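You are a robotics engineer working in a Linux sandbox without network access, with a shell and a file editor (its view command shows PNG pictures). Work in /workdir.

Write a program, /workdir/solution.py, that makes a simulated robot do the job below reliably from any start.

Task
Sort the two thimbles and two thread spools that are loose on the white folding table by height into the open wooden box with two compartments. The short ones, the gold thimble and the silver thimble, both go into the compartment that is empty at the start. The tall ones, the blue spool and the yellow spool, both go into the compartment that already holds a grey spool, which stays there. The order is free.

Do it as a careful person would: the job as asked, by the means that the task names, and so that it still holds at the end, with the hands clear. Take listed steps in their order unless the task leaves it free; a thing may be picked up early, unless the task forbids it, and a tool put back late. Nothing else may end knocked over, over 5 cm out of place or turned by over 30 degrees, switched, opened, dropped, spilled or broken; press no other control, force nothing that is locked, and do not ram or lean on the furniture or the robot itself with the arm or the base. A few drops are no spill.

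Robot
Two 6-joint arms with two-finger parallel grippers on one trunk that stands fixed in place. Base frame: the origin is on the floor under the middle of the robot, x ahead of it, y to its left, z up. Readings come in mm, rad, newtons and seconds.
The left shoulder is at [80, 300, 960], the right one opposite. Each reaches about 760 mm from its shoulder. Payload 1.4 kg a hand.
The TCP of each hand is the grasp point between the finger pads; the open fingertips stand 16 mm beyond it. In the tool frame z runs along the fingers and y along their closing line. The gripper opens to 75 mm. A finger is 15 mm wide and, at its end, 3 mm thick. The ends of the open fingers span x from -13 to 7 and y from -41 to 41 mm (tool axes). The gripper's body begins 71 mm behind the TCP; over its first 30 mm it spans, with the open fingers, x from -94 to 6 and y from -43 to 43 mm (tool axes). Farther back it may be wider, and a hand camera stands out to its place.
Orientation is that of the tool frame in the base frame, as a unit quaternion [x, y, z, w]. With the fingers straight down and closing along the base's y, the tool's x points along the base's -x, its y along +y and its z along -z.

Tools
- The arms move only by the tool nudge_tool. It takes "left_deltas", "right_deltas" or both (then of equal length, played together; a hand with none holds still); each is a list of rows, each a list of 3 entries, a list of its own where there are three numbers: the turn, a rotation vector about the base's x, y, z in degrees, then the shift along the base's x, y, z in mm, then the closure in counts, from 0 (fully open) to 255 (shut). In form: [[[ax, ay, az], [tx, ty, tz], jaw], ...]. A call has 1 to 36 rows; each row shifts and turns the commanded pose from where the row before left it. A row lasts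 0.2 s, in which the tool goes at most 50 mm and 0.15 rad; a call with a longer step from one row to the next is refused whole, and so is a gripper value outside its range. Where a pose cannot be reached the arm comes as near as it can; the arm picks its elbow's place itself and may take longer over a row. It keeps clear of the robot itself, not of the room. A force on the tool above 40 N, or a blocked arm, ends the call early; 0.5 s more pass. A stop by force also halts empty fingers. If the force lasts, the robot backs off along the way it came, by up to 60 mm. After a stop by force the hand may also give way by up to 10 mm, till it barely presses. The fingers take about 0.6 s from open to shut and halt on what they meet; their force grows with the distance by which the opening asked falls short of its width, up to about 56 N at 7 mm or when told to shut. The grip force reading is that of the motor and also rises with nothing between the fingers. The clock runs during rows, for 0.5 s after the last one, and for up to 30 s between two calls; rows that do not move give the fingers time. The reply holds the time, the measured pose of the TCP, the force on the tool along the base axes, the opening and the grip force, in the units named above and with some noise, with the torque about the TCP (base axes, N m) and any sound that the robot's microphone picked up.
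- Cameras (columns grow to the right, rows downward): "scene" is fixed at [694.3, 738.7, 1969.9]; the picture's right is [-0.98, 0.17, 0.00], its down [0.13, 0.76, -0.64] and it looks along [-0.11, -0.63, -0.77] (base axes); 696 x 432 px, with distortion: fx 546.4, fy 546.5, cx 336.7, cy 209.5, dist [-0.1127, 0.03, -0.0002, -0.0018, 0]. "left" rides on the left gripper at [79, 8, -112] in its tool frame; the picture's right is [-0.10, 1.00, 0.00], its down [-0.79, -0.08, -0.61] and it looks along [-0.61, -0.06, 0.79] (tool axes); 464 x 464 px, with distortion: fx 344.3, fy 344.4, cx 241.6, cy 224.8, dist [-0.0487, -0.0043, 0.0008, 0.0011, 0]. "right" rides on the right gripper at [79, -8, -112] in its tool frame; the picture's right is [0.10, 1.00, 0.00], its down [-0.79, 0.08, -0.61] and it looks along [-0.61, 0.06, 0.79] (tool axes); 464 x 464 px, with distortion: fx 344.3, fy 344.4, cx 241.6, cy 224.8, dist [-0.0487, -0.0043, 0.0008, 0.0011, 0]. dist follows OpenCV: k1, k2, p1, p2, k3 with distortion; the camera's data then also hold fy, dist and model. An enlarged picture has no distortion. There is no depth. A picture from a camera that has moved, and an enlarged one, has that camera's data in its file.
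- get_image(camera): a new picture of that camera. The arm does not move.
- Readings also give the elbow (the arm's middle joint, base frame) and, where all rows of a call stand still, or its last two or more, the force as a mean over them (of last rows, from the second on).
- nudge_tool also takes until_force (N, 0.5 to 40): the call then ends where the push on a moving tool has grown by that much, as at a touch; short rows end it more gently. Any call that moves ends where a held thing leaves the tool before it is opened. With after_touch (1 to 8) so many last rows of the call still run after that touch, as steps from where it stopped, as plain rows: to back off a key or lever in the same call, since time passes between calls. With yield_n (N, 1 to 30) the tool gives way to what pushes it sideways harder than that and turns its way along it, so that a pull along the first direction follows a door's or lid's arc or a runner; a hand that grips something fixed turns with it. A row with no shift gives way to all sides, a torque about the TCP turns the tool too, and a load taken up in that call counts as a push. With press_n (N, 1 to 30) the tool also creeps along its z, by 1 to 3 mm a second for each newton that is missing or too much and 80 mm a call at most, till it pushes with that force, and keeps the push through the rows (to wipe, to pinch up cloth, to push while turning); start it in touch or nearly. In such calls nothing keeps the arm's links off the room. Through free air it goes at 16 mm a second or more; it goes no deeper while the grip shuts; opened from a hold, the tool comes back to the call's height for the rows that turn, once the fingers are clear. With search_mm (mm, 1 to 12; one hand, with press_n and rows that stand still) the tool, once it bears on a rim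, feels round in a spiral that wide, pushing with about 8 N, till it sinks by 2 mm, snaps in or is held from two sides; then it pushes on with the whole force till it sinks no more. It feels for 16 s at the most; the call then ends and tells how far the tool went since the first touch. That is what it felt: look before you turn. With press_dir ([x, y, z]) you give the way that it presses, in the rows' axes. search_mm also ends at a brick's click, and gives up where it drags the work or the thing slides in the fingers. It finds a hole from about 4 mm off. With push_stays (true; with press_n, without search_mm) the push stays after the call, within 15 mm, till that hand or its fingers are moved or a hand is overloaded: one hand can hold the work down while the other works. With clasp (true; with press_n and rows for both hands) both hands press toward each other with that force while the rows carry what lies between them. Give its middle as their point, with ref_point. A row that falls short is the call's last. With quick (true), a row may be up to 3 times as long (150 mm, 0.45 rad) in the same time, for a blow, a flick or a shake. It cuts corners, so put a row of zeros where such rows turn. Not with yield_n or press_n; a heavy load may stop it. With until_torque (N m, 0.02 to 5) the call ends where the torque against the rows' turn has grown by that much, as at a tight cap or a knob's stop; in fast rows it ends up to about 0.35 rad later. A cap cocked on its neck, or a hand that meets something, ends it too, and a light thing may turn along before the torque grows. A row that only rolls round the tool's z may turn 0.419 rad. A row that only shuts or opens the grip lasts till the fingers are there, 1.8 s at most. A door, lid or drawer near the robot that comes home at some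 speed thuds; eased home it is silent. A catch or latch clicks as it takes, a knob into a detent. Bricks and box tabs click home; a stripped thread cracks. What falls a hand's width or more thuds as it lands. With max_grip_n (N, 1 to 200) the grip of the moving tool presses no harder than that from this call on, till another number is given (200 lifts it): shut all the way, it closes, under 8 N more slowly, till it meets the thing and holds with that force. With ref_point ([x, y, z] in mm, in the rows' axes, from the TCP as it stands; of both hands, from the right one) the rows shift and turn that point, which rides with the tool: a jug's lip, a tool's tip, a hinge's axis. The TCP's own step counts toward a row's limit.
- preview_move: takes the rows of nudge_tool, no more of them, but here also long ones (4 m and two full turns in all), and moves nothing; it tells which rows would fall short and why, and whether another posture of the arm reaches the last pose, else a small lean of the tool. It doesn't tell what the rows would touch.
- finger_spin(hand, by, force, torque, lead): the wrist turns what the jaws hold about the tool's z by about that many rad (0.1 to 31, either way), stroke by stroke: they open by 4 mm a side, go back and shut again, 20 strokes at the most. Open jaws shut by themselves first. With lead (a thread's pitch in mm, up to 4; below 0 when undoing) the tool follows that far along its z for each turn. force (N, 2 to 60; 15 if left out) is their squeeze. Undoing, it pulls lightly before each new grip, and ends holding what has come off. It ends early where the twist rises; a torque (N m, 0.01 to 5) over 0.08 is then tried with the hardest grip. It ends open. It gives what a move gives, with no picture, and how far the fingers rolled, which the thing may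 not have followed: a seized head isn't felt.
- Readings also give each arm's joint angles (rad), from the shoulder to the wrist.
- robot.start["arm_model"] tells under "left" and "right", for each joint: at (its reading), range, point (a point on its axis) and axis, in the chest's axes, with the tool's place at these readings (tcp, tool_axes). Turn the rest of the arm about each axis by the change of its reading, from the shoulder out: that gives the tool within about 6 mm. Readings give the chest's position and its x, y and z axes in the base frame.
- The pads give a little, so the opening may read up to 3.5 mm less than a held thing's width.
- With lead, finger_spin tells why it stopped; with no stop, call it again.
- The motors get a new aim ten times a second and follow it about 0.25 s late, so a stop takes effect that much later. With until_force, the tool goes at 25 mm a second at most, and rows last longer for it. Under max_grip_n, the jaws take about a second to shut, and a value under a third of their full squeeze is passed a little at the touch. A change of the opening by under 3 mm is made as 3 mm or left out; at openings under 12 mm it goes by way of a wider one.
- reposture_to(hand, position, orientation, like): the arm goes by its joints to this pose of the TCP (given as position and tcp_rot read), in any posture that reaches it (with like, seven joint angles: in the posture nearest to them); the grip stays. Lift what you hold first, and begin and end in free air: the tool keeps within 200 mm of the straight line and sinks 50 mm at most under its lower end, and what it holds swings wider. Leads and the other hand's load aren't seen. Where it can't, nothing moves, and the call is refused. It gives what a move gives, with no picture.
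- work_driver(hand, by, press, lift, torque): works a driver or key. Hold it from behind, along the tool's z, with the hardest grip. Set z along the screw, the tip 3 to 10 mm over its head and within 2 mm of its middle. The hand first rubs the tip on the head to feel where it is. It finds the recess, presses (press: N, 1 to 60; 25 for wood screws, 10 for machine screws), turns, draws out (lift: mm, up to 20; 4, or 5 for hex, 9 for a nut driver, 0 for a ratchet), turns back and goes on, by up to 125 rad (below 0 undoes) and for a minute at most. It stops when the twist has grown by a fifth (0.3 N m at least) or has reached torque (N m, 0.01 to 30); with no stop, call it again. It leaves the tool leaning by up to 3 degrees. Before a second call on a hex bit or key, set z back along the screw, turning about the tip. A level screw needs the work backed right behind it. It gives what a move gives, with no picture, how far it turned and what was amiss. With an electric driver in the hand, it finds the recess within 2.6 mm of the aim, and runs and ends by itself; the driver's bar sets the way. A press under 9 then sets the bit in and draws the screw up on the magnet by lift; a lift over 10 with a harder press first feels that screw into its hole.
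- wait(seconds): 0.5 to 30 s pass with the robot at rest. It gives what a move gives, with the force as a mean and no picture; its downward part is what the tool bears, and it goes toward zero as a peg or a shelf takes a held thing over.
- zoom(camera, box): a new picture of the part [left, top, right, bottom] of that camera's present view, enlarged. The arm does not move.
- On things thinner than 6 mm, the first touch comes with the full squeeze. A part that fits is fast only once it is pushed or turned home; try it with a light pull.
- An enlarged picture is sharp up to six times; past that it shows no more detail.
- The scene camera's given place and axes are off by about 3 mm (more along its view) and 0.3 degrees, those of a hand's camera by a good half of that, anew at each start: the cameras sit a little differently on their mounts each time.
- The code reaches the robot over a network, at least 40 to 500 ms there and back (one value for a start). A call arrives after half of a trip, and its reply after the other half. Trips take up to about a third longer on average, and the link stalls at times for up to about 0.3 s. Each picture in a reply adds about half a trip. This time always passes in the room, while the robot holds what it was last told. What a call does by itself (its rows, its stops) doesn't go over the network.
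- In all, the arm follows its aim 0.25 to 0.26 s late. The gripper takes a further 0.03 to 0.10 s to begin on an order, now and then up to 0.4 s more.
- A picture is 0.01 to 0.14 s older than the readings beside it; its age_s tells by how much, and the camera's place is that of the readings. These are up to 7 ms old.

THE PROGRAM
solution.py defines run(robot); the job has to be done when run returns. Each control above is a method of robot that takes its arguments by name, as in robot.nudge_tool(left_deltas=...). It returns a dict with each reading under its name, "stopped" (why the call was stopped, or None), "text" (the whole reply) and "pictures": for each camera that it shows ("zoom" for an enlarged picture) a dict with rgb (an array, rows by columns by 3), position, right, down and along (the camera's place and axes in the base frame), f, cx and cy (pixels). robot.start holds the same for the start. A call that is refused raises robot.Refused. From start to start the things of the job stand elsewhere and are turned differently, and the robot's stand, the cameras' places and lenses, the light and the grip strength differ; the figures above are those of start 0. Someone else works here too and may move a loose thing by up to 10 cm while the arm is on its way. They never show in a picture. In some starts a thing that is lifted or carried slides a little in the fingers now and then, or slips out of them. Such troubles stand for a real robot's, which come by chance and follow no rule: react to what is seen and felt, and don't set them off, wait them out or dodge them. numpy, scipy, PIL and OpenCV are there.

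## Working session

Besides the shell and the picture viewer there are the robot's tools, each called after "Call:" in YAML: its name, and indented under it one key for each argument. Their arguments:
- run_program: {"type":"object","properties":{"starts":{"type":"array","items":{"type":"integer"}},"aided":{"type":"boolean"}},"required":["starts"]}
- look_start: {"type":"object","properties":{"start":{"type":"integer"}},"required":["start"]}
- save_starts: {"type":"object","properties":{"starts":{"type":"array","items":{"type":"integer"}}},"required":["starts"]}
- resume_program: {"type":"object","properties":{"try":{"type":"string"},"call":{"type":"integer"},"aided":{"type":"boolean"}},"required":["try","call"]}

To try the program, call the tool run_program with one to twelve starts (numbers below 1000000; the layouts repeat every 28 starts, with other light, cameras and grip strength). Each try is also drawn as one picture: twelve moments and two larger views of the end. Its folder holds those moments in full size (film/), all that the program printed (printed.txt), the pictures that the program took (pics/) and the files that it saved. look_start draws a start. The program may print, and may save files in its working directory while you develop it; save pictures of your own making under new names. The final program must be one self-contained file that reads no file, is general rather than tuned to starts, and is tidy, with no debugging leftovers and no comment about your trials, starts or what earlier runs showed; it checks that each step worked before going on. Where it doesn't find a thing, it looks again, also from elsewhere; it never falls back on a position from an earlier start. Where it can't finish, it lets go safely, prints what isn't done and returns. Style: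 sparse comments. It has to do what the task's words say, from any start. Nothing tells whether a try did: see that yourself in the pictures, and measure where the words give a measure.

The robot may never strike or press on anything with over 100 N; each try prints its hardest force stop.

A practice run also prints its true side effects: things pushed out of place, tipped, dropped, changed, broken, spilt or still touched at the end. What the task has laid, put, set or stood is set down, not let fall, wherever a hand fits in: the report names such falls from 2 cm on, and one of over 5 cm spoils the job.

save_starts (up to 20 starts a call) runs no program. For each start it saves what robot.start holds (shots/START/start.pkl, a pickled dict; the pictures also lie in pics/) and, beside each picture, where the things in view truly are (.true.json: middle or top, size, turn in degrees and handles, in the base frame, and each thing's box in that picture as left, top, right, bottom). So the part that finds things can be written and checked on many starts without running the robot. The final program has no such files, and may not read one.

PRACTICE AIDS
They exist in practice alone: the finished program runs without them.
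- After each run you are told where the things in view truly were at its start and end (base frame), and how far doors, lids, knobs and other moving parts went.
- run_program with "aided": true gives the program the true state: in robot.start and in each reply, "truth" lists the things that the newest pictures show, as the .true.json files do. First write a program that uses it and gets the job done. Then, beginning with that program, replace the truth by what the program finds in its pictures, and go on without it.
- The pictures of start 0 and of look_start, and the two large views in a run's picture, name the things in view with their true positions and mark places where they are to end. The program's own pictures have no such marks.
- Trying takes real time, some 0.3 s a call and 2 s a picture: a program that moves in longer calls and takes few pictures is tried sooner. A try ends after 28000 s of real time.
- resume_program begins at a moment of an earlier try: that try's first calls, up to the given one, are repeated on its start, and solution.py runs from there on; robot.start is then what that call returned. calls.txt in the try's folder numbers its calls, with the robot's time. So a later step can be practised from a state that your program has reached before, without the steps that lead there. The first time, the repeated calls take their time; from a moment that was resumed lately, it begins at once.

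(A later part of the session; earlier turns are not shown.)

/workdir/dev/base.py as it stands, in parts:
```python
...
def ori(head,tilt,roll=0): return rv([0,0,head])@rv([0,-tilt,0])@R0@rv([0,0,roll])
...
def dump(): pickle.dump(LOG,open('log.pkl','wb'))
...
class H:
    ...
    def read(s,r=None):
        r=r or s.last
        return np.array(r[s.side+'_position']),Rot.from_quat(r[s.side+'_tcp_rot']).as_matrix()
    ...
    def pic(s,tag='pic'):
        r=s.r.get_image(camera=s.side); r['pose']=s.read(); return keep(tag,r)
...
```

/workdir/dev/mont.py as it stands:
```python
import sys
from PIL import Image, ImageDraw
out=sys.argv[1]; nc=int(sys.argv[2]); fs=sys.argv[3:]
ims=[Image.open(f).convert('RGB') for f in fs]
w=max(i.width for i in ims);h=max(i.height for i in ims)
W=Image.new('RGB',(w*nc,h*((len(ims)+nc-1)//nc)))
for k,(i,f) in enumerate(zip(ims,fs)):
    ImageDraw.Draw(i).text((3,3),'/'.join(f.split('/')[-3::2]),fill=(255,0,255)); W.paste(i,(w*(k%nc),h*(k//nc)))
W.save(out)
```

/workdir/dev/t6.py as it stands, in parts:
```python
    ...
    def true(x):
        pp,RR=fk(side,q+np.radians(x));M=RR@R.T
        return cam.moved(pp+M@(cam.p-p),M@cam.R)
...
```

View /workdir/m0.png

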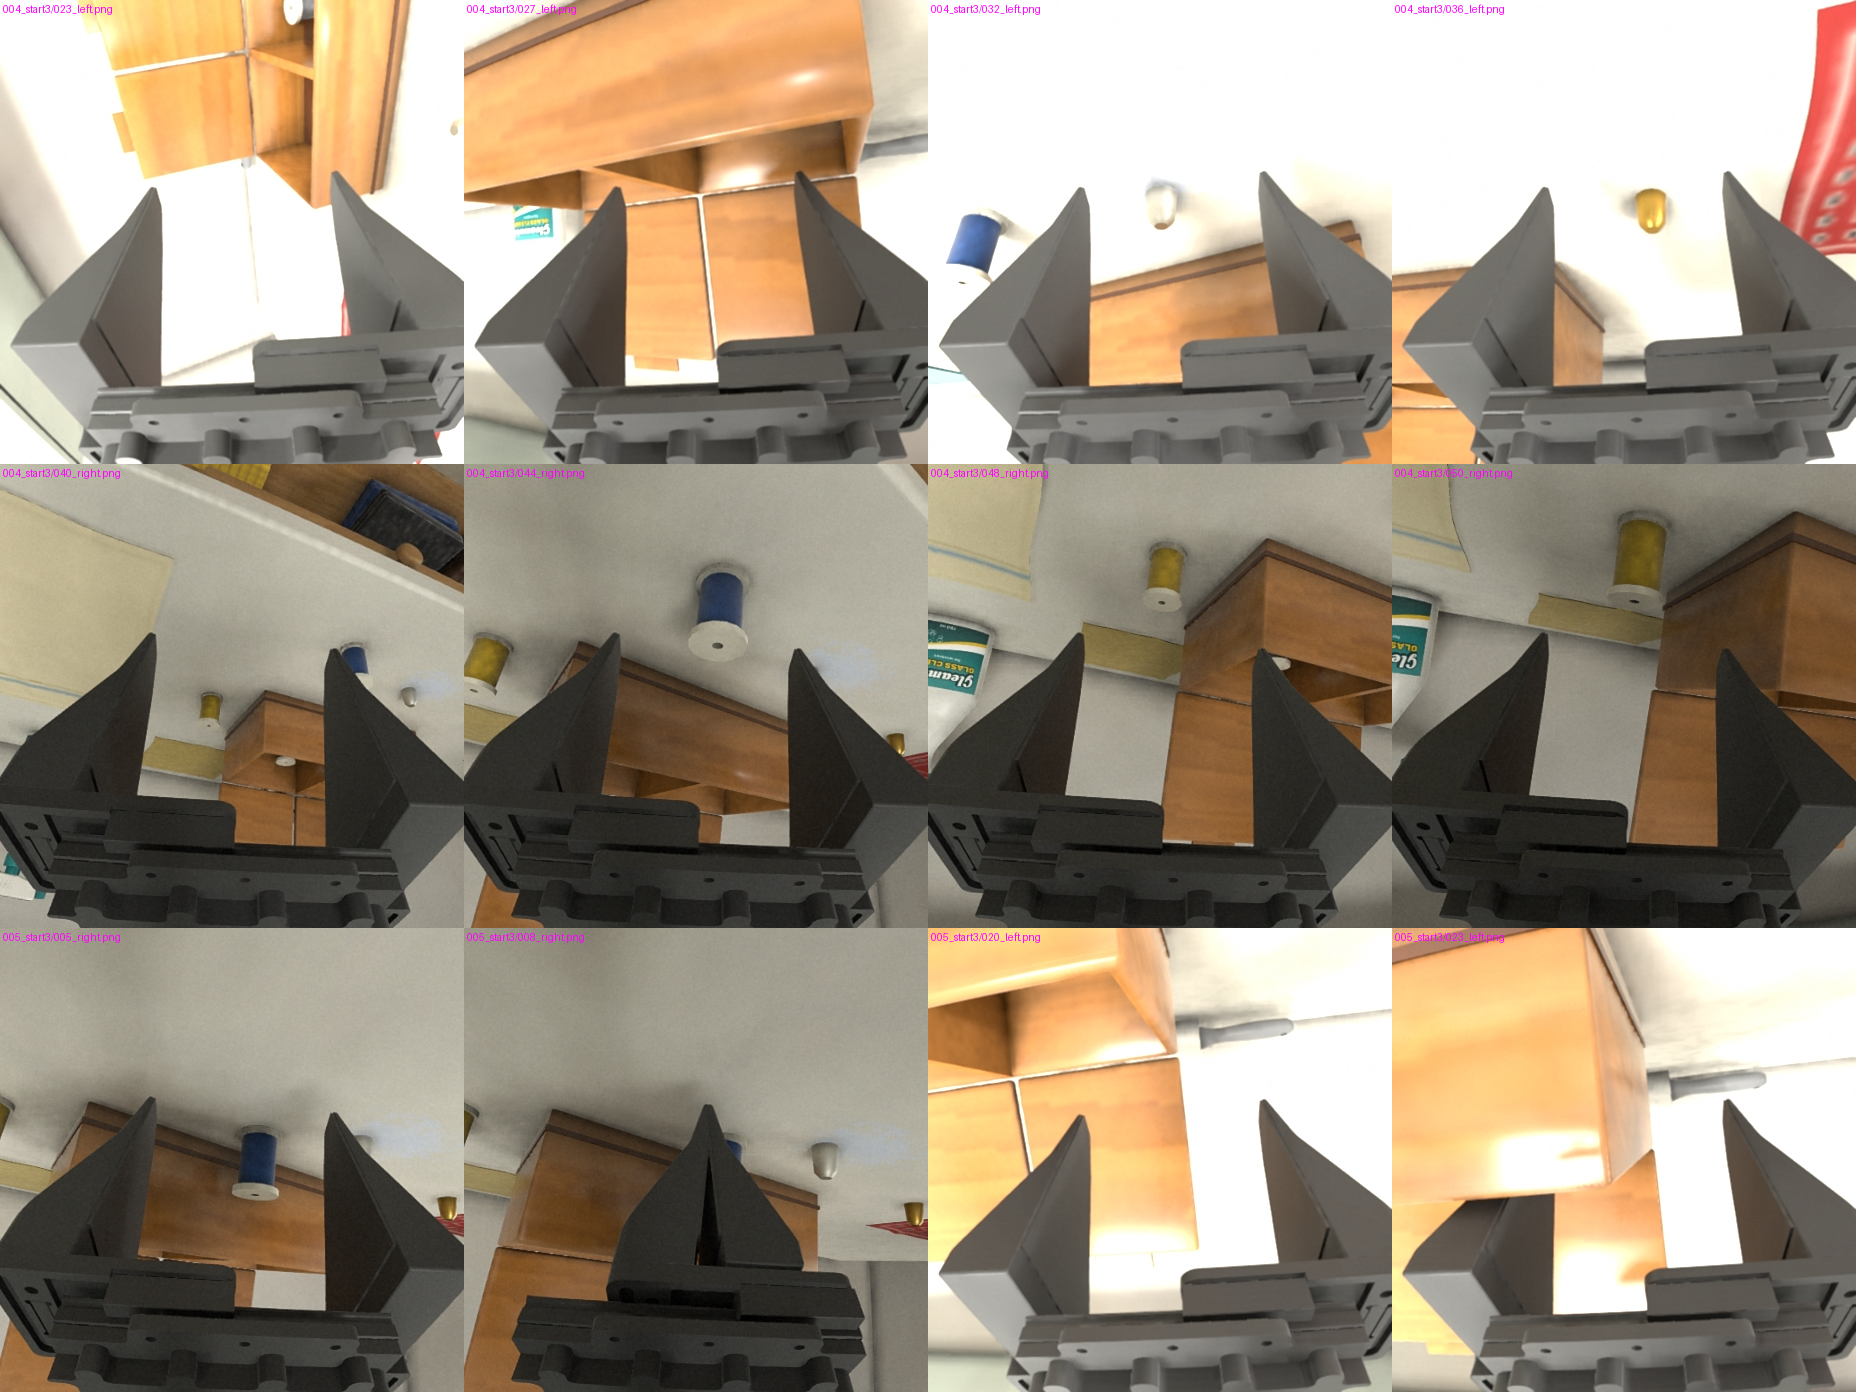

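```bash
mkdir -p /workdir/dev/src && cd /workdir/dev && cat > src/a_geom.py <<'E'
import itertools

import cv2
import numpy as np
from scipy.optimize import least_squares
from scipy.spatial.transform import Rotation

TABLE = 840.0
SIGN = {'left': 1, 'right': -1}
rad = np.radians
norm = np.linalg.norm


def turn(axis, angle):
    c, s = np.cos(angle), np.sin(angle)
    i, j = (axis + 1) % 3, (axis + 2) % 3
    R = np.eye(3)
    R[i, i], R[i, j], R[j, i], R[j, j] = c, -s, s, c
    return R


def rotation(vector):
    return cv2.Rodrigues(np.asarray(vector, float))[0]


# ---------------------------------------------------------------- arm geometry

UPPER, FORE, WRIST = 264.0, np.array([-60.0, 0, 245]), 74.0
TOOL = np.array([44, 0, 166.3])
FORE_LENGTH, FORE_ANGLE = norm(FORE), np.arctan2(-FORE[0], FORE[2])
LOW = np.array([-2.4, -1.4, FORE_ANGLE + 0.22, -1.45, -1.4, -1.95])
HIGH = np.array([2.4, 1.95, 2.9, 1.45, 1.4, 1.95])


def foot(side):
    return np.array([60.0, 300 * SIGN[side], 960])


def forward(side, q):
    """Tool pose for the joints: base, shoulder, elbow, wrist pitch, wrist yaw, roll."""
    R = turn(2, q[0])
    p = foot(side) + 20 * R[:, 0]
    for angle, link in zip(q[1:4], ((0, 0, UPPER), FORE, (0, 0, WRIST))):
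        R = R @ turn(1, angle)
        p = p + R @ link
    R = R @ turn(0, q[4]) @ turn(2, q[5])
    return p + R @ TOOL, R


def inverse(side, p, R):
    """Joints for a tool pose, or None where it is out of reach."""
    w = p - R @ TOOL - foot(side)
    base = np.arctan2(w[1], w[0])
    M = turn(2, -base) @ R
    pitch, yaw = np.arctan2(M[0, 2], M[2, 2]) % (2 * np.pi), -np.arcsin(M[1, 2])
    N = turn(0, -yaw) @ turn(1, -pitch) @ M
    r, h = np.hypot(w[0], w[1]) - 20 - WRIST * np.sin(pitch), w[2] - WRIST * np.cos(pitch)
    c = (r * r + h * h - UPPER ** 2 - FORE_LENGTH ** 2) / (2 * UPPER * FORE_LENGTH)
    if abs(c) > 1:
        return None
    bend = np.arccos(c)
    shoulder = np.arctan2(r, h) - np.arctan2(FORE_LENGTH * np.sin(bend), UPPER + FORE_LENGTH * np.cos(bend))
    elbow = bend + FORE_ANGLE
    q = np.array([base, shoulder, elbow, pitch - shoulder - elbow, yaw, np.arctan2(N[1, 0], N[0, 0])])
    return q if (q > LOW).all() and (q < HIGH).all() else None


def attitude(heading, tilt, roll=0.0):
    """Fingers leaning by tilt from straight down toward heading."""
    return turn(2, heading) @ turn(1, np.pi - tilt) @ turn(2, roll)


def bearing(side, p):
    d = np.asarray(p)[:2] - foot(side)[:2]
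    return np.arctan2(d[1], d[0])
E
cat > coll.py <<'E'
def skin(corners, step=7):
    from scipy.spatial import ConvexHull
    corners = np.array(corners, float)
    pts = []
    for a, b, c in corners[ConvexHull(corners).simplices]:
        n = int(max(norm(a - b), norm(b - c), norm(a - c)) / step) + 1
        pts += [a + (b - a) * i / n + (c - a) * j / n for i in range(n + 1) for j in range(n + 1 - i)]
    pts = np.array(pts)
    return pts[np.unique(np.round(pts / step), axis=0, return_index=True)[1]]
def blk(lo, hi): return list(itertools.product(*zip(lo, hi)))
FING = skin([(7,0,16),(7,3,16),(-8,0,16),(-8,3,16),(7,0,-57),(7,20,-57),(-94,0,-57),(-94,20,-57)],10)
BODY = np.vstack([skin(blk((-94,-55,-85),(7,55,-57)),14), skin(blk((-75,-30,-170),(-14,30,-85)),14),skin(blk((-15,-15,-130),(75,15,-100)),10),skin(blk((70,-25,-142),(106,25,-106)),10)])
def hand(w): return np.vstack([FING+[0,w/2,0],(FING+[0,w/2,0])*[1,-1,1],BODY])
def sdbox(P,c,h):
    d=abs(P-c)-h
    return norm(np.maximum(d,0),axis=-1)+np.minimum(d.max(-1),0)
def clear(side,q,box,things):
    p,R=forward(side,q);P=p+HAND@R.T
    d=min(sdbox(P,[900,0,TABLE-200],[440,2000,200]).min(),sdbox(P,[*box,TABLE+42],[75,130,43]).min(),sdbox(P,[box[0]+85,box[1],TABLE+162],[12,130,85]).min())
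    for t in things: d=min(d,sdbox(P,t,[15,15,22]).min())
    return d
HAND=hand(75)
E
cat > c1.py <<'E'
import pickle
LOG=[]
def qread(r,side):
    j=np.array(r[side+'_joint angles']);sg=SIGN[side]
    return np.array([-sg*j[0],j[1],j[3],j[4],sg*(np.pi/2-j[5]),-sg*j[6]])
class A:
    def __init__(s,robot,side):
        s.r=robot;s.side=side;r=robot.start
        s.p,s.R=np.array(r[side+'_position']),Rotation.from_quat(r[side+'_tcp_rot']).as_matrix();s.q=qread(r,side)
    def go(s,q,jaw=0):
        n=1
        while True:
            ps=[(s.p,s.R)]+[forward(s.side,s.q+(q-s.q)*i/n) for i in range(1,n+1)]
            rows=[[list(np.degrees(Rotation.from_matrix(B@A_.T).as_rotvec())),list(b-a),jaw] for (a,A_),(b,B) in zip(ps,ps[1:])]
            if max(norm(r[1]) for r in rows)<35 and max(norm(r[0]) for r in rows)<6: break
            n+=1
        for i in range(0,n,34):
            r=s.r.nudge_tool(**{s.side+'_deltas':rows[i:i+34]})
            if r['stopped'] or 'reach' in r['text']: print('!!',r['stopped'],r['text'][:300])
        s.prev=s.q;s.q=q;s.p,s.R=ps[-1]
        return r
def run(robot):
    rng=np.random.default_rng(int(abs(robot.start['left_position'][0]*10)))
    arms={k:A(robot,k) for k in SIGN}
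    park={k:inverse(k,np.array([250,330*SIGN[k],930.]),attitude(0,0)) for k in SIGN}
    for k in SIGN: arms[k].go(park[k])
    r=robot.get_image(camera='scene');LOG.append(('scene',r));T=r['truth']
    T=T['things'] if isinstance(T,dict) else T
    box=[t for t in T if t['name']=='mending box'][0]['centre'][:2]
    things=[t['centre'] for t in T if t['name'] in('thimble','thread spool')]
    print(box,things)
    c=r['pictures']['scene']
    def pr(P):
        d=np.array(P,float)-c['position'];z=d@c['along'];return np.array([c['cx']+c['f']*(d@c['right'])/z,c['cy']+c['f']*(d@c['down'])/z]),c['f']/z
    for P in [[box[0],box[1],920],[580,230,850],[560,40,850],[600,-150,850]]:
        u,k=pr(P);h=k*(190 if P[2]>900 else 130)
        b=[max(0,int(u[0]-1.6*h)),max(0,int(u[1]-h)),min(695,int(u[0]+1.6*h)),min(431,int(u[1]+h))]
        try: LOG.append(('zoom',robot.zoom(camera='scene',box=b)))
        except robot.Refused as e: print('refused',b,e)
    for side,arm in arms.items():
        sg=SIGN[side]
        home=inverse(side,np.array([370,260*sg,1030.]),attitude(0,rad(10)))
        arm.go(home)
        for k in range(15):
            for attempt in range(4000):
                rr=rng.uniform(330,480) if k<4 else rng.uniform(450,720)
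                a=bearing(side,box)+rng.uniform(-.35,.35)
                p=foot(side)+[rr*np.cos(a),rr*np.sin(a),0];p[2]=rng.uniform(980,1100) if k<4 else rng.uniform(890,1030)
                R=attitude(a+rng.uniform(-.4,.4),rng.uniform(0,1.2),rng.uniform(-.4,.4)*(3 if k%5==3 else 1))
                q=inverse(side,p,R)
                if q is None or clear(side,q,box,things)<42: continue
                eye=p+R@[79,8*sg,-112];C=R@np.array([[0,1,0],[-.79,0,-.61],[-.61,0,.79]]).T
                K=np.array([[box[0]+x,box[1]+y,z] for x,y,z in[(-75,-130,840),(-75,130,840),(-75,0,840),(-75,-130,925),(-75,130,925),(75,-130,925),(75,130,925),(90,-130,1077),(90,130,1077)]])
                d=(K-eye)@C;u=d[:,:2]/d[:,2:]*344
                vis=(d[:,2]>20)&(abs(u[:,0])<220)&(u[:,1]>-220)&((u[:,1]<-20)|((abs(u[:,0])<75)&(u[:,1]<130)))
                if vis.sum()<(5 if attempt<1500 else 3): continue
                if min(clear(side,arm.q+(q-arm.q)*t,box,things) for t in np.linspace(0,1,8))<38: continue
                break
            else:
                print('none',k);continue
            arm.go(q)
            r=robot.get_image(camera=side);r['cmd']=q;r['prev']=arm.prev;LOG.append((side,r))
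        for _ in range(50):
            if min(clear(side,arm.q+(home-arm.q)*t,box,things) for t in np.linspace(0,1,8))>30: break
            arm.go(arm.q-np.array([0,.05,0,0,0,0]))
        arm.go(home);arm.go(park[side])
    pickle.dump(LOG,open('log.pkl','wb'))
E
cat src/a_geom.py coll.py c1.py > ../solution.py; python -c "
exec(open('../solution.py').read())
print(HAND.shape, np.degrees(inverse('left',np.array([250,330,930.]),attitude(0,0))), attitude(0.3,.5))
from base import ori
print(ori(np.degrees(.3),np.degrees(.5)))"
```

```text
(841, 3) [ 7.30575953e+00 -6.72849117e+00  1.22358814e+02  6.43696774e+01
  8.92275038e-16  7.30575953e+00] [[-0.83838664 -0.29552021  0.45801271]
 [-0.25934338  0.95533649  0.14167993]
 [-0.47942554  0.         -0.87758256]]
[[-0.84 -0.3   0.46]
 [-0.26  0.96  0.14]
 [-0.48  0.   -0.88]]
```

Call:
run_program:
  starts: [3,2,8,13,18,21,22,25]
  aided: true

```text
start 3: the program crashed; ended at 3 s after 3 calls; force stops 0; side effects: none; picture: runs/008_start3/film.png
truly, at the start (base frame, mm): thimble middle [638.0, 264.0, 851.0], turned 79.0 degrees; thread spool middle [575.0, -30.0, 862.0], turned 68.0 degrees; thimble middle [609.0, 82.0, 851.0], turned -91.0 degrees; thread spool middle [746.0, -136.0, 862.0], turned -147.0 degrees; bandanna middle [635.0, 442.0, 841.0], its own corners [[743.0, 347.0, 841.0], [732.0, 544.0, 841.0], [534.0, 533.0, 841.0], [545.0, 336.0, 841.0]], 100% lying open; pillow slip middle [717.0, -370.0, 841.0], its own corners [[901.0, -509.0, 841.0], [903.0, -246.0, 841.0], [541.0, -237.0, 841.0], [538.0, -500.0, 843.0]], 100% lying open; folding table clothespin drawer middle [685.0, 500.0, 734.0], slid to 0.0 (shut 0.0, open 320.0); folding table odd sock drawer middle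 [685.0, -500.0, 734.0], slid to 0.0 (shut 0.0, open 320.0); folding table mending drawer middle [685.0, 0.0, 734.0], slid to 0.0 (shut 0.0, open 320.0); mending box middle [767.0, 50.0, 882.0], turned -90.0 degrees
truly, at the end (base frame, mm): thimble middle [638.0, 264.0, 851.0], turned 79.0 degrees; thread spool middle [575.0, -30.0, 862.0], turned 68.0 degrees; thimble middle [609.0, 82.0, 851.0], turned -91.0 degrees; thread spool middle [746.0, -136.0, 862.0], turned -147.0 degrees; bandanna middle [635.0, 442.0, 841.0], its own corners [[743.0, 347.0, 841.0], [732.0, 544.0, 841.0], [534.0, 533.0, 841.0], [545.0, 336.0, 841.0]], 100% lying open
truly, parts that move: folding table clothespin drawer slides from 0 (shut) to 320 (open) mm: 0 at the start, 0 to 0 on the way, 0 at the end; folding table odd sock drawer slides from 0 (shut) to 320 (open) mm: 0 at the start, 0 to 0 on the way, 0 at the end; folding table mending drawer slides from 0 (shut) to 320 (open) mm: 0 at the start, 0 to 0 on the way, 0 at the end
Traceback (most recent call last):
  File "solution.py", line 126, in run
    box=[t for t in T if t['name']=='mending box'][0]['centre'][:2]
        ~~~~~~~~~~~~~~~~~~~~~~~~~~~~~~~~~~~~~~~~~~^^^
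IndexError: list index out of range

start 2: the program crashed; ended at 4 s after 3 calls; force stops 0; side effects: none; picture: runs/008_start2/film.png
truly, at the start (base frame, mm): thimble middle [593.0, 146.0, 851.0], turned -144.0 degrees; mending box left half top [700.0, 67.0, 846.0], turned 90.0 degrees; thread spool middle [554.0, -54.0, 862.0], turned -63.0 degrees; mending box right half top [700.0, -61.0, 846.0], turned 90.0 degrees; thimble middle [519.0, 73.0, 851.0], turned -13.0 degrees; thread spool middle [593.0, -186.0, 862.0], turned -46.0 degrees; bandanna middle [635.0, 442.0, 841.0], its own corners [[743.0, 347.0, 841.0], [732.0, 544.0, 841.0], [534.0, 533.0, 841.0], [545.0, 336.0, 841.0]], 100% lying open; pillow slip middle [717.0, -370.0, 841.0], its own corners [[901.0, -509.0, 841.0], [903.0, -246.0, 841.0], [541.0, -237.0, 841.0], [538.0, -500.0, 843.0]], 100% lying open; folding table odd sock drawer middle [685.0, -500.0, 734.0], slid to 0.0 (shut 0.0, open 320.0); folding table clothespin drawer middle [685.0, 500.0, 734.0], slid to 0.0 (shut 0.0, open 320.0); mending box middle [700.0, 3.0, 882.0], turned -90.0 degrees; thread spool middle [733.0, -38.0, 868.0], turned -93.0 degrees; folding table mending drawer middle [685.0, 0.0, 734.0], slid to 0.0 (shut 0.0, open 320.0)
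truly, at the end (base frame, mm): thimble middle [593.0, 146.0, 851.0], turned -144.0 degrees; mending box left half top [700.0, 67.0, 846.0], turned 90.0 degrees; thread spool middle [554.0, -54.0, 862.0], turned -63.0 degrees; mending box right half top [700.0, -61.0, 846.0], turned 90.0 degrees; thimble middle [519.0, 73.0, 851.0], turned -13.0 degrees; thread spool middle [593.0, -186.0, 862.0], turned -46.0 degrees; bandanna middle [635.0, 442.0, 841.0], its own corners [[743.0, 347.0, 841.0], [732.0, 544.0, 841.0], [534.0, 533.0, 841.0], [545.0, 336.0, 841.0]], 100% lying open
truly, parts that move: folding table odd sock drawer slides from 0 (shut) to 320 (open) mm: 0 at the start, 0 to 0 on the way, 0 at the end; folding table clothespin drawer slides from 0 (shut) to 320 (open) mm: 0 at the start, 0 to 0 on the way, 0 at the end; folding table mending drawer slides from 0 (shut) to 320 (open) mm: 0 at the start, 0 to 0 on the way, 0 at the end
Traceback (most recent call last):
  File "solution.py", line 126, in run
    box=[t for t in T if t['name']=='mending box'][0]['centre'][:2]
        ~~~~~~~~~~~~~~~~~~~~~~~~~~~~~~~~~~~~~~~~~~^^^
IndexError: list index out of range

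start 8: the program crashed; ended at 4 s after 3 calls; force stops 0; side effects: none; picture: runs/008_start8/film.png
truly, at the start (base frame, mm): thimble middle [573.0, 266.0, 851.0], turned 173.0 degrees; mending box left half top [648.0, 164.0, 846.0], turned 90.0 degrees; thread spool middle [539.0, -25.0, 862.0], turned 5.0 degrees; mending box right half top [648.0, 36.0, 846.0], turned 90.0 degrees; thimble middle [530.0, 123.0, 851.0], turned -38.0 degrees; thread spool middle [568.0, -124.0, 862.0], turned 49.0 degrees; bandanna middle [635.0, 492.0, 841.0], its own corners [[743.0, 397.0, 841.0], [732.0, 594.0, 841.0], [534.0, 583.0, 841.0], [545.0, 386.0, 841.0]], 100% lying open; mending box middle [648.0, 100.0, 882.0], turned -90.0 degrees; pillow slip middle [717.0, -320.0, 841.0], its own corners [[901.0, -459.0, 841.0], [903.0, -196.0, 841.0], [541.0, -187.0, 841.0], [538.0, -450.0, 843.0]], 100% lying open; folding table odd sock drawer middle [685.0, -450.0, 734.0], slid to 0.0 (shut 0.0, open 320.0); thread spool middle [681.0, 59.0, 868.0], turned -93.0 degrees; mending box left lid middle [733.0, 166.0, 1002.0], turned to 94.0 degrees (shut 0.0, open 94.0); folding table mending drawer middle [685.0, 50.0, 734.0], slid to 0.0 (shut 0.0, open 320.0); folding table clothespin drawer middle [685.0, 550.0, 734.0], slid to 0.0 (shut 0.0, open 320.0); mending box right lid middle [733.0, 34.0, 1002.0], turned to 94.0 degrees (shut 0.0, open 94.0)
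truly, at the end (base frame, mm): thimble middle [573.0, 266.0, 851.0], turned 173.0 degrees; mending box left half top [648.0, 164.0, 846.0], turned 90.0 degrees; thread spool middle [539.0, -25.0, 862.0], turned 5.0 degrees; mending box right half top [648.0, 36.0, 846.0], turned 90.0 degrees; thimble middle [530.0, 123.0, 851.0], turned -38.0 degrees; thread spool middle [568.0, -124.0, 862.0], turned 49.0 degrees; bandanna middle [635.0, 492.0, 841.0], its own corners [[743.0, 397.0, 841.0], [732.0, 594.0, 841.0], [534.0, 583.0, 841.0], [545.0, 386.0, 841.0]], 100% lying open
truly, parts that move: folding table odd sock drawer slides from 0 (shut) to 320 (open) mm: 0 at the start, 0 to 0 on the way, 0 at the end; mending box left lid turns from 0 (shut) to 94 (open) degrees: 94 at the start, 94 to 94 on the way, 94 at the end; folding table mending drawer slides from 0 (shut) to 320 (open) mm: 0 at the start, 0 to 0 on the way, 0 at the end; folding table clothespin drawer slides from 0 (shut) to 320 (open) mm: 0 at the start, 0 to 0 on the way, 0 at the end; mending box right lid turns from 0 (shut) to 94 (open) degrees: 94 at the start, 94 to 94 on the way, 94 at the end
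Traceback (most recent call last):
  File "solution.py", line 126, in run
    box=[t for t in T if t['name']=='mending box'][0]['centre'][:2]
        ~~~~~~~~~~~~~~~~~~~~~~~~~~~~~~~~~~~~~~~~~~^^^
IndexError: list index out of range

start 13: the program crashed; ended at 3 s after 3 calls; force stops 0; side effects: none; picture: runs/008_start13/film.png
truly, at the start (base frame, mm): thimble middle [761.0, 289.0, 851.0], turned 5.0 degrees; thread spool middle [625.0, 39.0, 862.0], turned 13.0 degrees; thimble middle [650.0, 185.0, 851.0], turned -107.0 degrees; thread spool middle [685.0, -116.0, 862.0], turned 50.0 degrees; bandanna middle [635.0, 492.0, 841.0], its own corners [[743.0, 397.0, 841.0], [732.0, 594.0, 841.0], [534.0, 583.0, 841.0], [545.0, 386.0, 841.0]], 100% lying open; pillow slip middle [717.0, -320.0, 841.0], its own corners [[901.0, -459.0, 841.0], [903.0, -196.0, 841.0], [541.0, -187.0, 841.0], [538.0, -450.0, 843.0]], 100% lying open; folding table odd sock drawer middle [685.0, -450.0, 734.0], slid to 0.0 (shut 0.0, open 320.0); folding table mending drawer middle [685.0, 50.0, 734.0], slid to 0.0 (shut 0.0, open 320.0); folding table clothespin drawer middle [685.0, 550.0, 734.0], slid to 0.0 (shut 0.0, open 320.0); mending box middle [777.0, 100.0, 882.0], turned -90.0 degrees
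truly, at the end (base frame, mm): thimble middle [761.0, 289.0, 851.0], turned 5.0 degrees; thread spool middle [625.0, 39.0, 862.0], turned 13.0 degrees; thimble middle [650.0, 185.0, 851.0], turned -107.0 degrees; thread spool middle [685.0, -116.0, 862.0], turned 50.0 degrees; bandanna middle [635.0, 492.0, 841.0], its own corners [[743.0, 397.0, 841.0], [732.0, 594.0, 841.0], [534.0, 583.0, 841.0], [545.0, 386.0, 841.0]], 100% lying open
truly, parts that move: folding table odd sock drawer slides from 0 (shut) to 320 (open) mm: 0 at the start, 0 to 0 on the way, 0 at the end; folding table mending drawer slides from 0 (shut) to 320 (open) mm: 0 at the start, 0 to 0 on the way, 0 at the end; folding table clothespin drawer slides from 0 (shut) to 320 (open) mm: 0 at the start, 0 to 0 on the way, 0 at the end
Traceback (most recent call last):
  File "solution.py", line 126, in run
    box=[t for t in T if t['name']=='mending box'][0]['centre'][:2]
        ~~~~~~~~~~~~~~~~~~~~~~~~~~~~~~~~~~~~~~~~~~^^^
IndexError: list index out of range

start 18: the program crashed; ended at 3 s after 3 calls; force stops 0; side effects: none; picture: runs/008_start18/film.png
truly, at the start (base frame, mm): thimble middle [630.0, 199.0, 851.0], turned -116.0 degrees; mending box left half top [779.0, 64.0, 846.0], turned 90.0 degrees; thread spool middle [579.0, -108.0, 862.0], turned 10.0 degrees; mending box right half top [779.0, -64.0, 846.0], turned 90.0 degrees; thimble middle [512.0, 39.0, 851.0], turned 4.0 degrees; thread spool middle [732.0, -234.0, 862.0], turned 37.0 degrees; bandanna middle [635.0, 392.0, 841.0], its own corners [[743.0, 297.0, 841.0], [732.0, 494.0, 841.0], [534.0, 483.0, 841.0], [545.0, 286.0, 841.0]], 100% lying open; pillow slip middle [717.0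, -420.0, 841.0], its own corners [[901.0, -559.0, 841.0], [903.0, -296.0, 841.0], [541.0, -287.0, 841.0], [538.0, -550.0, 843.0]], 100% lying open; folding table clothespin drawer middle [685.0, 450.0, 734.0], slid to 0.0 (shut 0.0, open 320.0); washcloth middle [636.0, 632.0, 843.0], its own corners [[747.0, 518.0, 843.0], [752.0, 736.0, 843.0], [533.0, 742.0, 843.0], [527.0, 524.0, 844.0]], 100% lying open; folding table odd sock drawer middle [685.0, -550.0, 734.0], slid to 0.0 (shut 0.0, open 320.0); folding table mending drawer middle [685.0, -50.0, 734.0], slid to 0.0 (shut 0.0, open 320.0)
truly, at the end (base frame, mm): thimble middle [630.0, 199.0, 851.0], turned -116.0 degrees; mending box left half top [779.0, 64.0, 846.0], turned 90.0 degrees; thread spool middle [579.0, -108.0, 862.0], turned 10.0 degrees; mending box right half top [779.0, -64.0, 846.0], turned 90.0 degrees; thimble middle [512.0, 39.0, 851.0], turned 4.0 degrees; thread spool middle [732.0, -234.0, 862.0], turned 37.0 degrees; bandanna middle [635.0, 392.0, 841.0], its own corners [[743.0, 297.0, 841.0], [732.0, 494.0, 841.0], [534.0, 483.0, 841.0], [545.0, 286.0, 841.0]], 100% lying open
truly, parts that move: folding table clothespin drawer slides from 0 (shut) to 320 (open) mm: 0 at the start, 0 to 0 on the way, 0 at the end; folding table odd sock drawer slides from 0 (shut) to 320 (open) mm: 0 at the start, 0 to 0 on the way, 0 at the end; folding table mending drawer slides from 0 (shut) to 320 (open) mm: 0 at the start, 0 to 0 on the way, 0 at the end
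Traceback (most recent call last):
  File "solution.py", line 126, in run
    box=[t for t in T if t['name']=='mending box'][0]['centre'][:2]
        ~~~~~~~~~~~~~~~~~~~~~~~~~~~~~~~~~~~~~~~~~~^^^
IndexError: list index out of range

start 21: the program crashed; ended at 5 s after 3 calls; force stops 0; side effects: none; picture: runs/008_start21/film.png
truly, at the start (base frame, mm): thimble middle [709.0, 370.0, 851.0], turned -132.0 degrees; thread spool middle [506.0, 30.0, 862.0], turned -93.0 degrees; thread spool middle [657.0, -81.0, 862.0], turned 61.0 degrees; pillow slip middle [717.0, -320.0, 841.0], its own corners [[901.0, -459.0, 841.0], [903.0, -196.0, 841.0], [541.0, -187.0, 841.0], [538.0, -450.0, 843.0]], 100% lying open; folding table odd sock drawer middle [685.0, -450.0, 734.0], slid to 0.0 (shut 0.0, open 320.0); bandanna middle [635.0, 492.0, 841.0], its own corners [[743.0, 397.0, 841.0], [732.0, 594.0, 841.0], [534.0, 583.0, 841.0], [545.0, 386.0, 841.0]], 100% lying open; washcloth middle [636.0, 732.0, 843.0], its own corners [[747.0, 618.0, 843.0], [752.0, 836.0, 843.0], [533.0, 842.0, 843.0], [527.0, 624.0, 844.0]], 100% lying open; folding table clothespin drawer middle [685.0, 550.0, 734.0], slid to 0.0 (shut 0.0, open 320.0)
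truly, at the end (base frame, mm): thimble middle [709.0, 370.0, 851.0], turned -132.0 degrees; thimble middle [555.0, 238.0, 851.0], turned 141.0 degrees; thread spool middle [657.0, -81.0, 862.0], turned 61.0 degrees; bandanna middle [635.0, 492.0, 841.0], its own corners [[743.0, 397.0, 841.0], [732.0, 594.0, 841.0], [534.0, 583.0, 841.0], [545.0, 386.0, 841.0]], 100% lying open
truly, parts that move: folding table odd sock drawer slides from 0 (shut) to 320 (open) mm: 0 at the start, 0 to 0 on the way, 0 at the end; folding table clothespin drawer slides from 0 (shut) to 320 (open) mm: 0 at the start, 0 to 0 on the way, 0 at the end
Traceback (most recent call last):
  File "solution.py", line 126, in run
    box=[t for t in T if t['name']=='mending box'][0]['centre'][:2]
        ~~~~~~~~~~~~~~~~~~~~~~~~~~~~~~~~~~~~~~~~~~^^^
IndexError: list index out of range

start 22: the program crashed; ended at 4 s after 3 calls; force stops 0; side effects: none; picture: runs/008_start22/film.png
truly, at the start (base frame, mm): thimble middle [670.0, 210.0, 851.0], turned 12.0 degrees; thread spool middle [586.0, -32.0, 862.0], turned -100.0 degrees; thimble middle [525.0, 161.0, 851.0], turned -141.0 degrees; thread spool middle [668.0, -87.0, 862.0], turned -40.0 degrees; bandanna middle [635.0, 442.0, 841.0], its own corners [[743.0, 347.0, 841.0], [732.0, 544.0, 841.0], [534.0, 533.0, 841.0], [545.0, 336.0, 841.0]], 100% lying open; pillow slip middle [717.0, -370.0, 841.0], its own corners [[901.0, -509.0, 841.0], [903.0, -246.0, 841.0], [541.0, -237.0, 841.0], [538.0, -500.0, 843.0]], 100% lying open; folding table odd sock drawer middle [685.0, -500.0, 734.0], slid to 0.0 (shut 0.0, open 320.0); folding table clothespin drawer middle [685.0, 500.0, 734.0], slid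 to 0.0 (shut 0.0, open 320.0); folding table mending drawer middle [685.0, 0.0, 734.0], slid to 0.0 (shut 0.0, open 320.0)
truly, at the end (base frame, mm): thimble middle [670.0, 210.0, 851.0], turned 12.0 degrees; thread spool middle [586.0, -32.0, 862.0], turned -100.0 degrees; thimble middle [525.0, 161.0, 851.0], turned -141.0 degrees; thread spool middle [668.0, -87.0, 862.0], turned -40.0 degrees; bandanna middle [635.0, 442.0, 841.0], its own corners [[743.0, 347.0, 841.0], [732.0, 544.0, 841.0], [534.0, 533.0, 841.0], [545.0, 336.0, 841.0]], 100% lying open
truly, parts that move: folding table odd sock drawer slides from 0 (shut) to 320 (open) mm: 0 at the start, 0 to 0 on the way, 0 at the end; folding table clothespin drawer slides from 0 (shut) to 320 (open) mm: 0 at the start, 0 to 0 on the way, 0 at the end; folding table mending drawer slides from 0 (shut) to 320 (open) mm: 0 at the start, 0 to 0 on the way, 0 at the end
Traceback (most recent call last):
  File "solution.py", line 126, in run
    box=[t for t in T if t['name']=='mending box'][0]['centre'][:2]
        ~~~~~~~~~~~~~~~~~~~~~~~~~~~~~~~~~~~~~~~~~~^^^
IndexError: list index out of range

start 25: the program crashed; ended at 4 s after 3 calls; force stops 0; side effects: none; picture: runs/008_start25/film.png
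truly, at the start (base frame, mm): thimble middle [767.0, 387.0, 851.0], turned -153.0 degrees; mending box left half top [802.0, 214.0, 846.0], turned 90.0 degrees; thread spool middle [604.0, 65.0, 862.0], turned -42.0 degrees; mending box right half top [802.0, 86.0, 846.0], turned 90.0 degrees; thimble middle [556.0, 238.0, 851.0], turned -148.0 degrees; thread spool middle [709.0, -37.0, 862.0], turned -98.0 degrees; pillow slip middle [717.0, -270.0, 841.0], its own corners [[901.0, -409.0, 841.0], [903.0, -146.0, 841.0], [541.0, -137.0, 841.0], [538.0, -400.0, 843.0]], 100% lying open; folding table odd sock drawer middle [685.0, -400.0, 734.0], slid to 0.0 (shut 0.0, open 320.0); bandanna middle [635.0, 542.0, 841.0], its own corners [[743.0, 447.0, 841.0], [732.0, 644.0, 841.0], [534.0, 633.0, 841.0], [545.0, 436.0, 841.0]], 100% lying open; folding table mending drawer middle [685.0, 100.0, 734.0], slid to 0.0 (shut 0.0, open 320.0); mending box middle [802.0, 150.0, 882.0], turned -90.0 degrees; folding table clothespin drawer middle [685.0, 600.0, 734.0], slid to 0.0 (shut 0.0, open 320.0); hand towel middle [757.0, -560.0, 843.0], its own corners [[971.0, -708.0, 843.0], [974.0, -428.0, 844.0], [551.0, -419.0, 843.0], [549.0, -699.0, 844.0]], 100% lying open
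truly, at the end (base frame, mm): thimble middle [767.0, 387.0, 851.0], turned -153.0 degrees; mending box left half top [802.0, 214.0, 846.0], turned 90.0 degrees; thread spool middle [604.0, 65.0, 862.0], turned -42.0 degrees; mending box right half top [802.0, 86.0, 846.0], turned 90.0 degrees; thimble middle [556.0, 238.0, 851.0], turned -148.0 degrees; thread spool middle [709.0, -37.0, 862.0], turned -98.0 degrees; bandanna middle [635.0, 542.0, 841.0], its own corners [[743.0, 447.0, 841.0], [732.0, 644.0, 841.0], [534.0, 633.0, 841.0], [545.0, 436.0, 841.0]], 100% lying open
truly, parts that move: folding table odd sock drawer slides from 0 (shut) to 320 (open) mm: 0 at the start, 0 to 0 on the way, 0 at the end; folding table mending drawer slides from 0 (shut) to 320 (open) mm: 0 at the start, 0 to 0 on the way, 0 at the end; folding table clothespin drawer slides from 0 (shut) to 320 (open) mm: 0 at the start, 0 to 0 on the way, 0 at the end
Traceback (most recent call last):
  File "solution.py", line 126, in run
    box=[t for t in T if t['name']=='mending box'][0]['centre'][:2]
        ~~~~~~~~~~~~~~~~~~~~~~~~~~~~~~~~~~~~~~~~~~^^^
IndexError: list index out of range
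```

```bash
cd /workdir; ls runs/008_start21/pics; python dev/mont.py m0.png 3 runs/008_start{2,8,13,18,21,22}/pics/003_scene.png; python - <<'E'
import json,glob
for s in (21,22,18):
  for f in sorted(glob.glob(f'shots/{s}/pics/*.true.json')):
    print(f,[(t['name'],t.get('centre',t.get('top'))) for t in json.load(open(f))['things'] if 'box' in t['name'] or 'thim' in t['name'] or 'spool' in t['name']])
E
```

```text
000_left.json
000_left.png
000_right.json
000_right.png
000_scene.json
000_scene.png
003_scene.json
003_scene.png
shots/21/pics/000_left.true.json [('thimble', [709.0, 370.0, 851.0]), ('thread spool', [506.0, 30.0, 862.0]), ('thread spool', [657.0, -81.0, 862.0])]
shots/21/pics/000_right.true.json [('thimble', [709.0, 370.0, 851.0]), ('thread spool', [506.0, 30.0, 862.0]), ('thread spool', [657.0, -81.0, 862.0])]
shots/21/pics/000_scene.true.json [('thimble', [709.0, 370.0, 851.0]), ('thread spool', [506.0, 30.0, 862.0]), ('thread spool', [657.0, -81.0, 862.0])]
shots/22/pics/000_left.true.json [('thimble', [670.0, 210.0, 851.0]), ('thread spool', [586.0, -32.0, 862.0]), ('thimble', [525.0, 161.0, 851.0]), ('thread spool', [668.0, -87.0, 862.0])]
shots/22/pics/000_right.true.json [('thimble', [670.0, 210.0, 851.0]), ('thread spool', [586.0, -32.0, 862.0]), ('thimble', [525.0, 161.0, 851.0]), ('thread spool', [668.0, -87.0, 862.0])]
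shots/22/pics/000_scene.true.json [('thimble', [670.0, 210.0, 851.0]), ('thread spool', [586.0, -32.0, 862.0]), ('thimble', [525.0, 161.0, 851.0]), ('thread spool', [668.0, -87.0, 862.0])]
shots/18/pics/000_left.true.json [('thimble', [630.0, 199.0, 851.0]), ('mending box left half', [779.0, 64.0, 846.0]), ('thread spool', [579.0, -108.0, 862.0]), ('mending box right half', [779.0, -64.0, 846.0]), ('thimble', [512.0, 39.0, 851.0]), ('thread spool', [732.0, -234.0, 862.0])]
shots/18/pics/000_right.true.json [('thimble', [630.0, 199.0, 851.0]), ('mending box left half', [779.0, 64.0, 846.0]), ('thread spool', [579.0, -108.0, 862.0]), ('mending box right half', [779.0, -64.0, 846.0]), ('thimble', [512.0, 39.0, 851.0]), ('thread spool', [732.0, -234.0, 862.0])]
shots/18/pics/000_scene.true.json [('thimble', [630.0, 199.0, 851.0]), ('mending box left half', [779.0, 64.0, 846.0]), ('thread spool', [579.0, -108.0, 862.0]), ('mending box right half', [779.0, -64.0, 846.0]), ('thimble', [512.0, 39.0, 851.0]), ('thread spool', [732.0, -234.0, 862.0])]
```

View /workdir/m0.png

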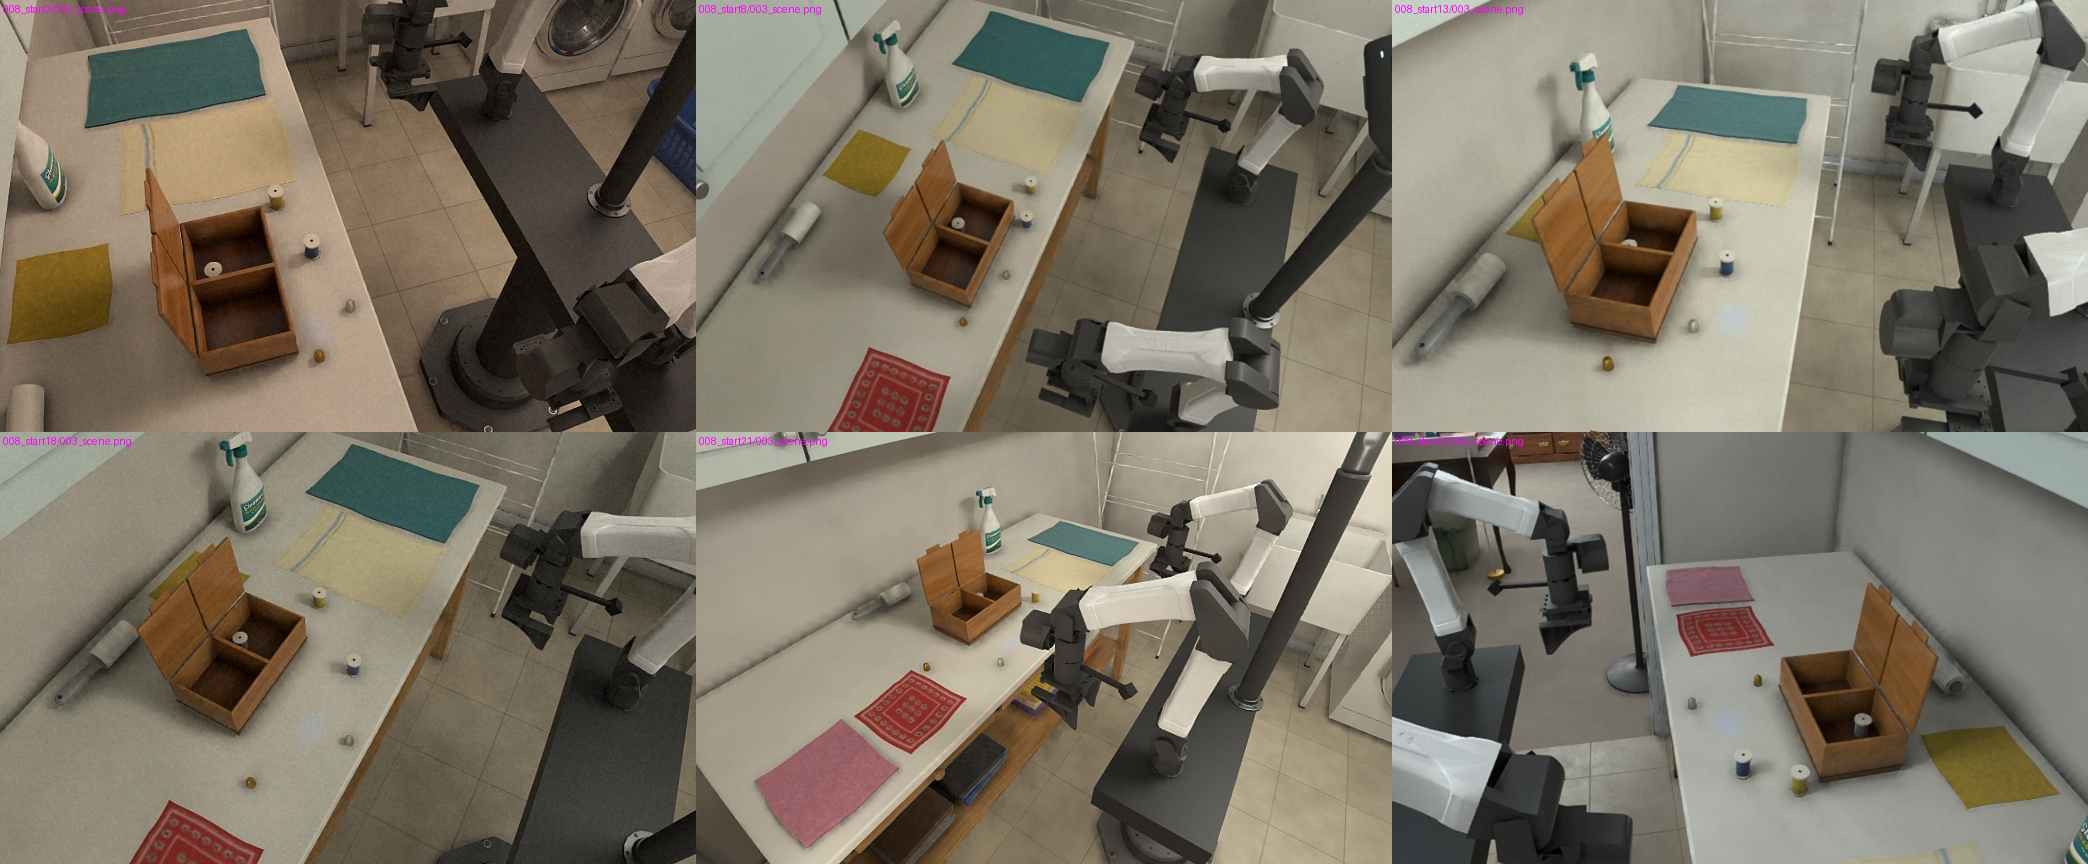

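```bash
cd /workdir/dev && cat > src/b_cam.py <<'E'


# ---------------------------------------------------------------- pictures

def sample(image, u):
    """The image at the pixels u, of any shape (..., 2)."""
    flat = np.asarray(u, np.float32).reshape(-1, 2)
    grid = np.resize(flat, (len(flat) // 1024 + 1, 1024, 2))
    got = cv2.remap(image, grid, None, cv2.INTER_LINEAR, borderMode=cv2.BORDER_REPLICATE)
    return got.reshape(-1, *image.shape[2:])[:len(flat)].reshape(*np.shape(u)[:-1], *image.shape[2:])


class Camera:
    def __init__(self, picture):
        self.p = np.array(picture['position'], float)
        u, _, v = np.linalg.svd(np.stack([picture['right'], picture['down'], picture['along']], 1))
        self.R = u @ v
        self.f = np.array([picture['f'], picture.get('fy', picture['f'])])
        self.c = np.array([picture['cx'], picture['cy']])
        self.k = np.array(picture.get('dist', np.zeros(5)), float)

    def moved(self, p, R):
        other = copy.copy(self)
        other.p, other.R = p, R
        return other

    def depth(self, P):
        return (P - self.p) @ self.R[:, 2]

    def pixel(self, P):
        d = (np.asarray(P, float) - self.p) @ self.R
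        x, y = np.moveaxis(d[..., :2] / np.maximum(d[..., 2:], 1), -1, 0)
        r2 = np.minimum(x * x + y * y, 1.5)
        k1, k2, p1, p2 = self.k[:4]
        gain = 1 + k1 * r2 + k2 * r2 * r2 + 2 * p1 * np.clip(y, -1, 1) + 2 * p2 * np.clip(x, -1, 1)
        return self.c + self.f * np.stack([x * gain + p2 * r2, y * gain + p1 * r2], -1)

    def ray(self, u):
        K = np.array([[self.f[0], 0, self.c[0]], [0, self.f[1], self.c[1]], [0, 0, 1]])
        n = cv2.undistortPoints(np.reshape(u, (-1, 1, 2)).astype(float), K, self.k).reshape(np.shape(u))
        return np.concatenate([n, np.ones_like(n[..., :1])], -1) @ self.R.T
E
sed -i 's/^import itertools$/import copy\nimport itertools/' src/a_geom.py
cat > lay.py <<'E'
import json,glob
LAY={}
for s in range(40):
    T=json.load(open(f'/workdir/shots/{s}/pics/000_scene.true.json'))['things']
    d=LAY.setdefault(s%28,dict(box=None,things={}))
    for t in T:
        if t['name']=='mending box': d['box']=t['centre'][:2]
        if t['name']=='mending box left half' and d['box'] is None: d['box']=[t['top'][0],t['top'][1]-64]
        if t['name'] in('thimble','thread spool') and t['centre'][2]<865: d['things'][tuple(t['centre'])]=t['name']
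LAY[21]['things'][(555.,238.,851.)]='thimble'
E
cat > t7.py <<'E'
import pickle,sys,time
from PIL import Image
exec(open('src/a_geom.py').read()+open('src/b_cam.py').read())
from lay import LAY
for s in range(40):
    d=pickle.load(open(f'../shots/{s}/start.pkl','rb'));pic=d['pictures']['scene'];c=Camera(pic)
    g=np.stack(np.meshgrid(np.arange(540,900,10),np.arange(-200,400,10),[TABLE]),-1).reshape(-1,3)
    im=pic['rgb'].astype(np.float32);white=np.median(sample(im,c.pixel(g)),0)
    b=LAY[s%28]['box']
    if b is None: continue
    L=np.log((im+4)/(white+4))
    v=sample(L,c.pixel(np.array([[b[0]+80,b[1]+y,z] for y in(-90,-50,50,90) for z in(960,1000,1040)])))
    m=np.median(v,0);print(s,white,(m[0]-m[1]).round(2),(m[1]-m[2]).round(2),m[1].round(2))
E
python t7.py
```

```text
0 [178.40625 164.62305 148.55664] 0.36 0.53 -0.55
1 [148.67871 113.70996  96.05176] 0.15 0.53 -0.21
2 [148.37646  129.02832  108.765625] 0.38 0.58 -0.5
3 [151.24219 148.34863 136.05566] 0.37 0.53 -0.53
4 [148.85449 137.21729 118.21484] 0.35 0.62 -0.49
5 [135.40625 106.06787  91.55957] 0.21 0.53 -0.25
6 [168.30762 148.81152 133.32031] 0.3 0.48 -0.37
7 [158.04785  129.74707  107.390625] 0.24 0.55 -0.29
8 [122.16992  103.362305  88.62695 ] 0.27 0.6 -0.32
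9 [131.67969 108.17969  92.3916 ] 0.27 0.52 -0.22
10 [148.46338 129.61816 115.74365] 0.32 0.55 -0.39
11 [148.62646 127.0957  107.22168] 0.31 0.52 -0.35
12 [156.80078 149.93945 140.20508] 0.33 0.58 -0.38
13 [172.9834  170.04688 152.37207] 0.37 0.58 -0.52
14 [123.49658  101.609375  89.10693 ] 0.25 0.49 -0.24
15 [155.57031 114.94971  88.00391] 0.15 0.46 -0.19
16 [154.46729 123.5625   99.48828] 0.3 0.52 -0.26
17 [141.8164   134.14258  118.259766] 0.37 0.5 -0.51
18 [141.08398 134.9834  116.97412] 0.39 0.59 -0.59
19 [112.859375 100.63281   89.50879 ] 0.32 0.39 -0.32
20 [145.99121 127.97266 106.1543 ] 0.38 0.56 -0.5
23 [109.       86.02344  71.125  ] 0.19 0.44 -0.22
24 [137.98486 120.      103.88672] 0.11 0.18 -0.35
25 [170.07861 155.67188 131.20996] 0.39 0.57 -0.65
26 [143.41309  123.572266 101.98682 ] 0.33 0.53 -0.24
27 [146.15723 133.58984 109.24072] 0.31 0.38 -0.25
28 [147.83887 115.90723  94.12402] 0.21 0.42 -0.32
29 [147.39648  101.125     74.671875] 0.07 0.44 -0.09
30 [142.16016 133.02344 118.08594] 0.32 0.55 -0.44
31 [144.19824  127.833984 110.84375 ] 0.38 0.59 -0.54
32 [121.10742  103.546875  87.515625] 0.25 0.4 -0.24
33 [120.07031  103.532715  92.25391 ] 0.33 0.58 -0.44
34 [161.94873  123.82129  104.078125] 0.21 0.52 -0.25
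35 [111.36621   95.05664   84.265625] 0.3 0.5 -0.28
36 [142.10547 122.25195 104.41943] 0.3 0.45 -0.31
37 [111.70117  90.07031  72.88086] 0.26 0.54 -0.23
38 [129.20801  98.125    70.85547] 0.17 0.39 -0.14
39 [153.0625  129.39844 108.90137] 0.31 0.5 -0.36
```

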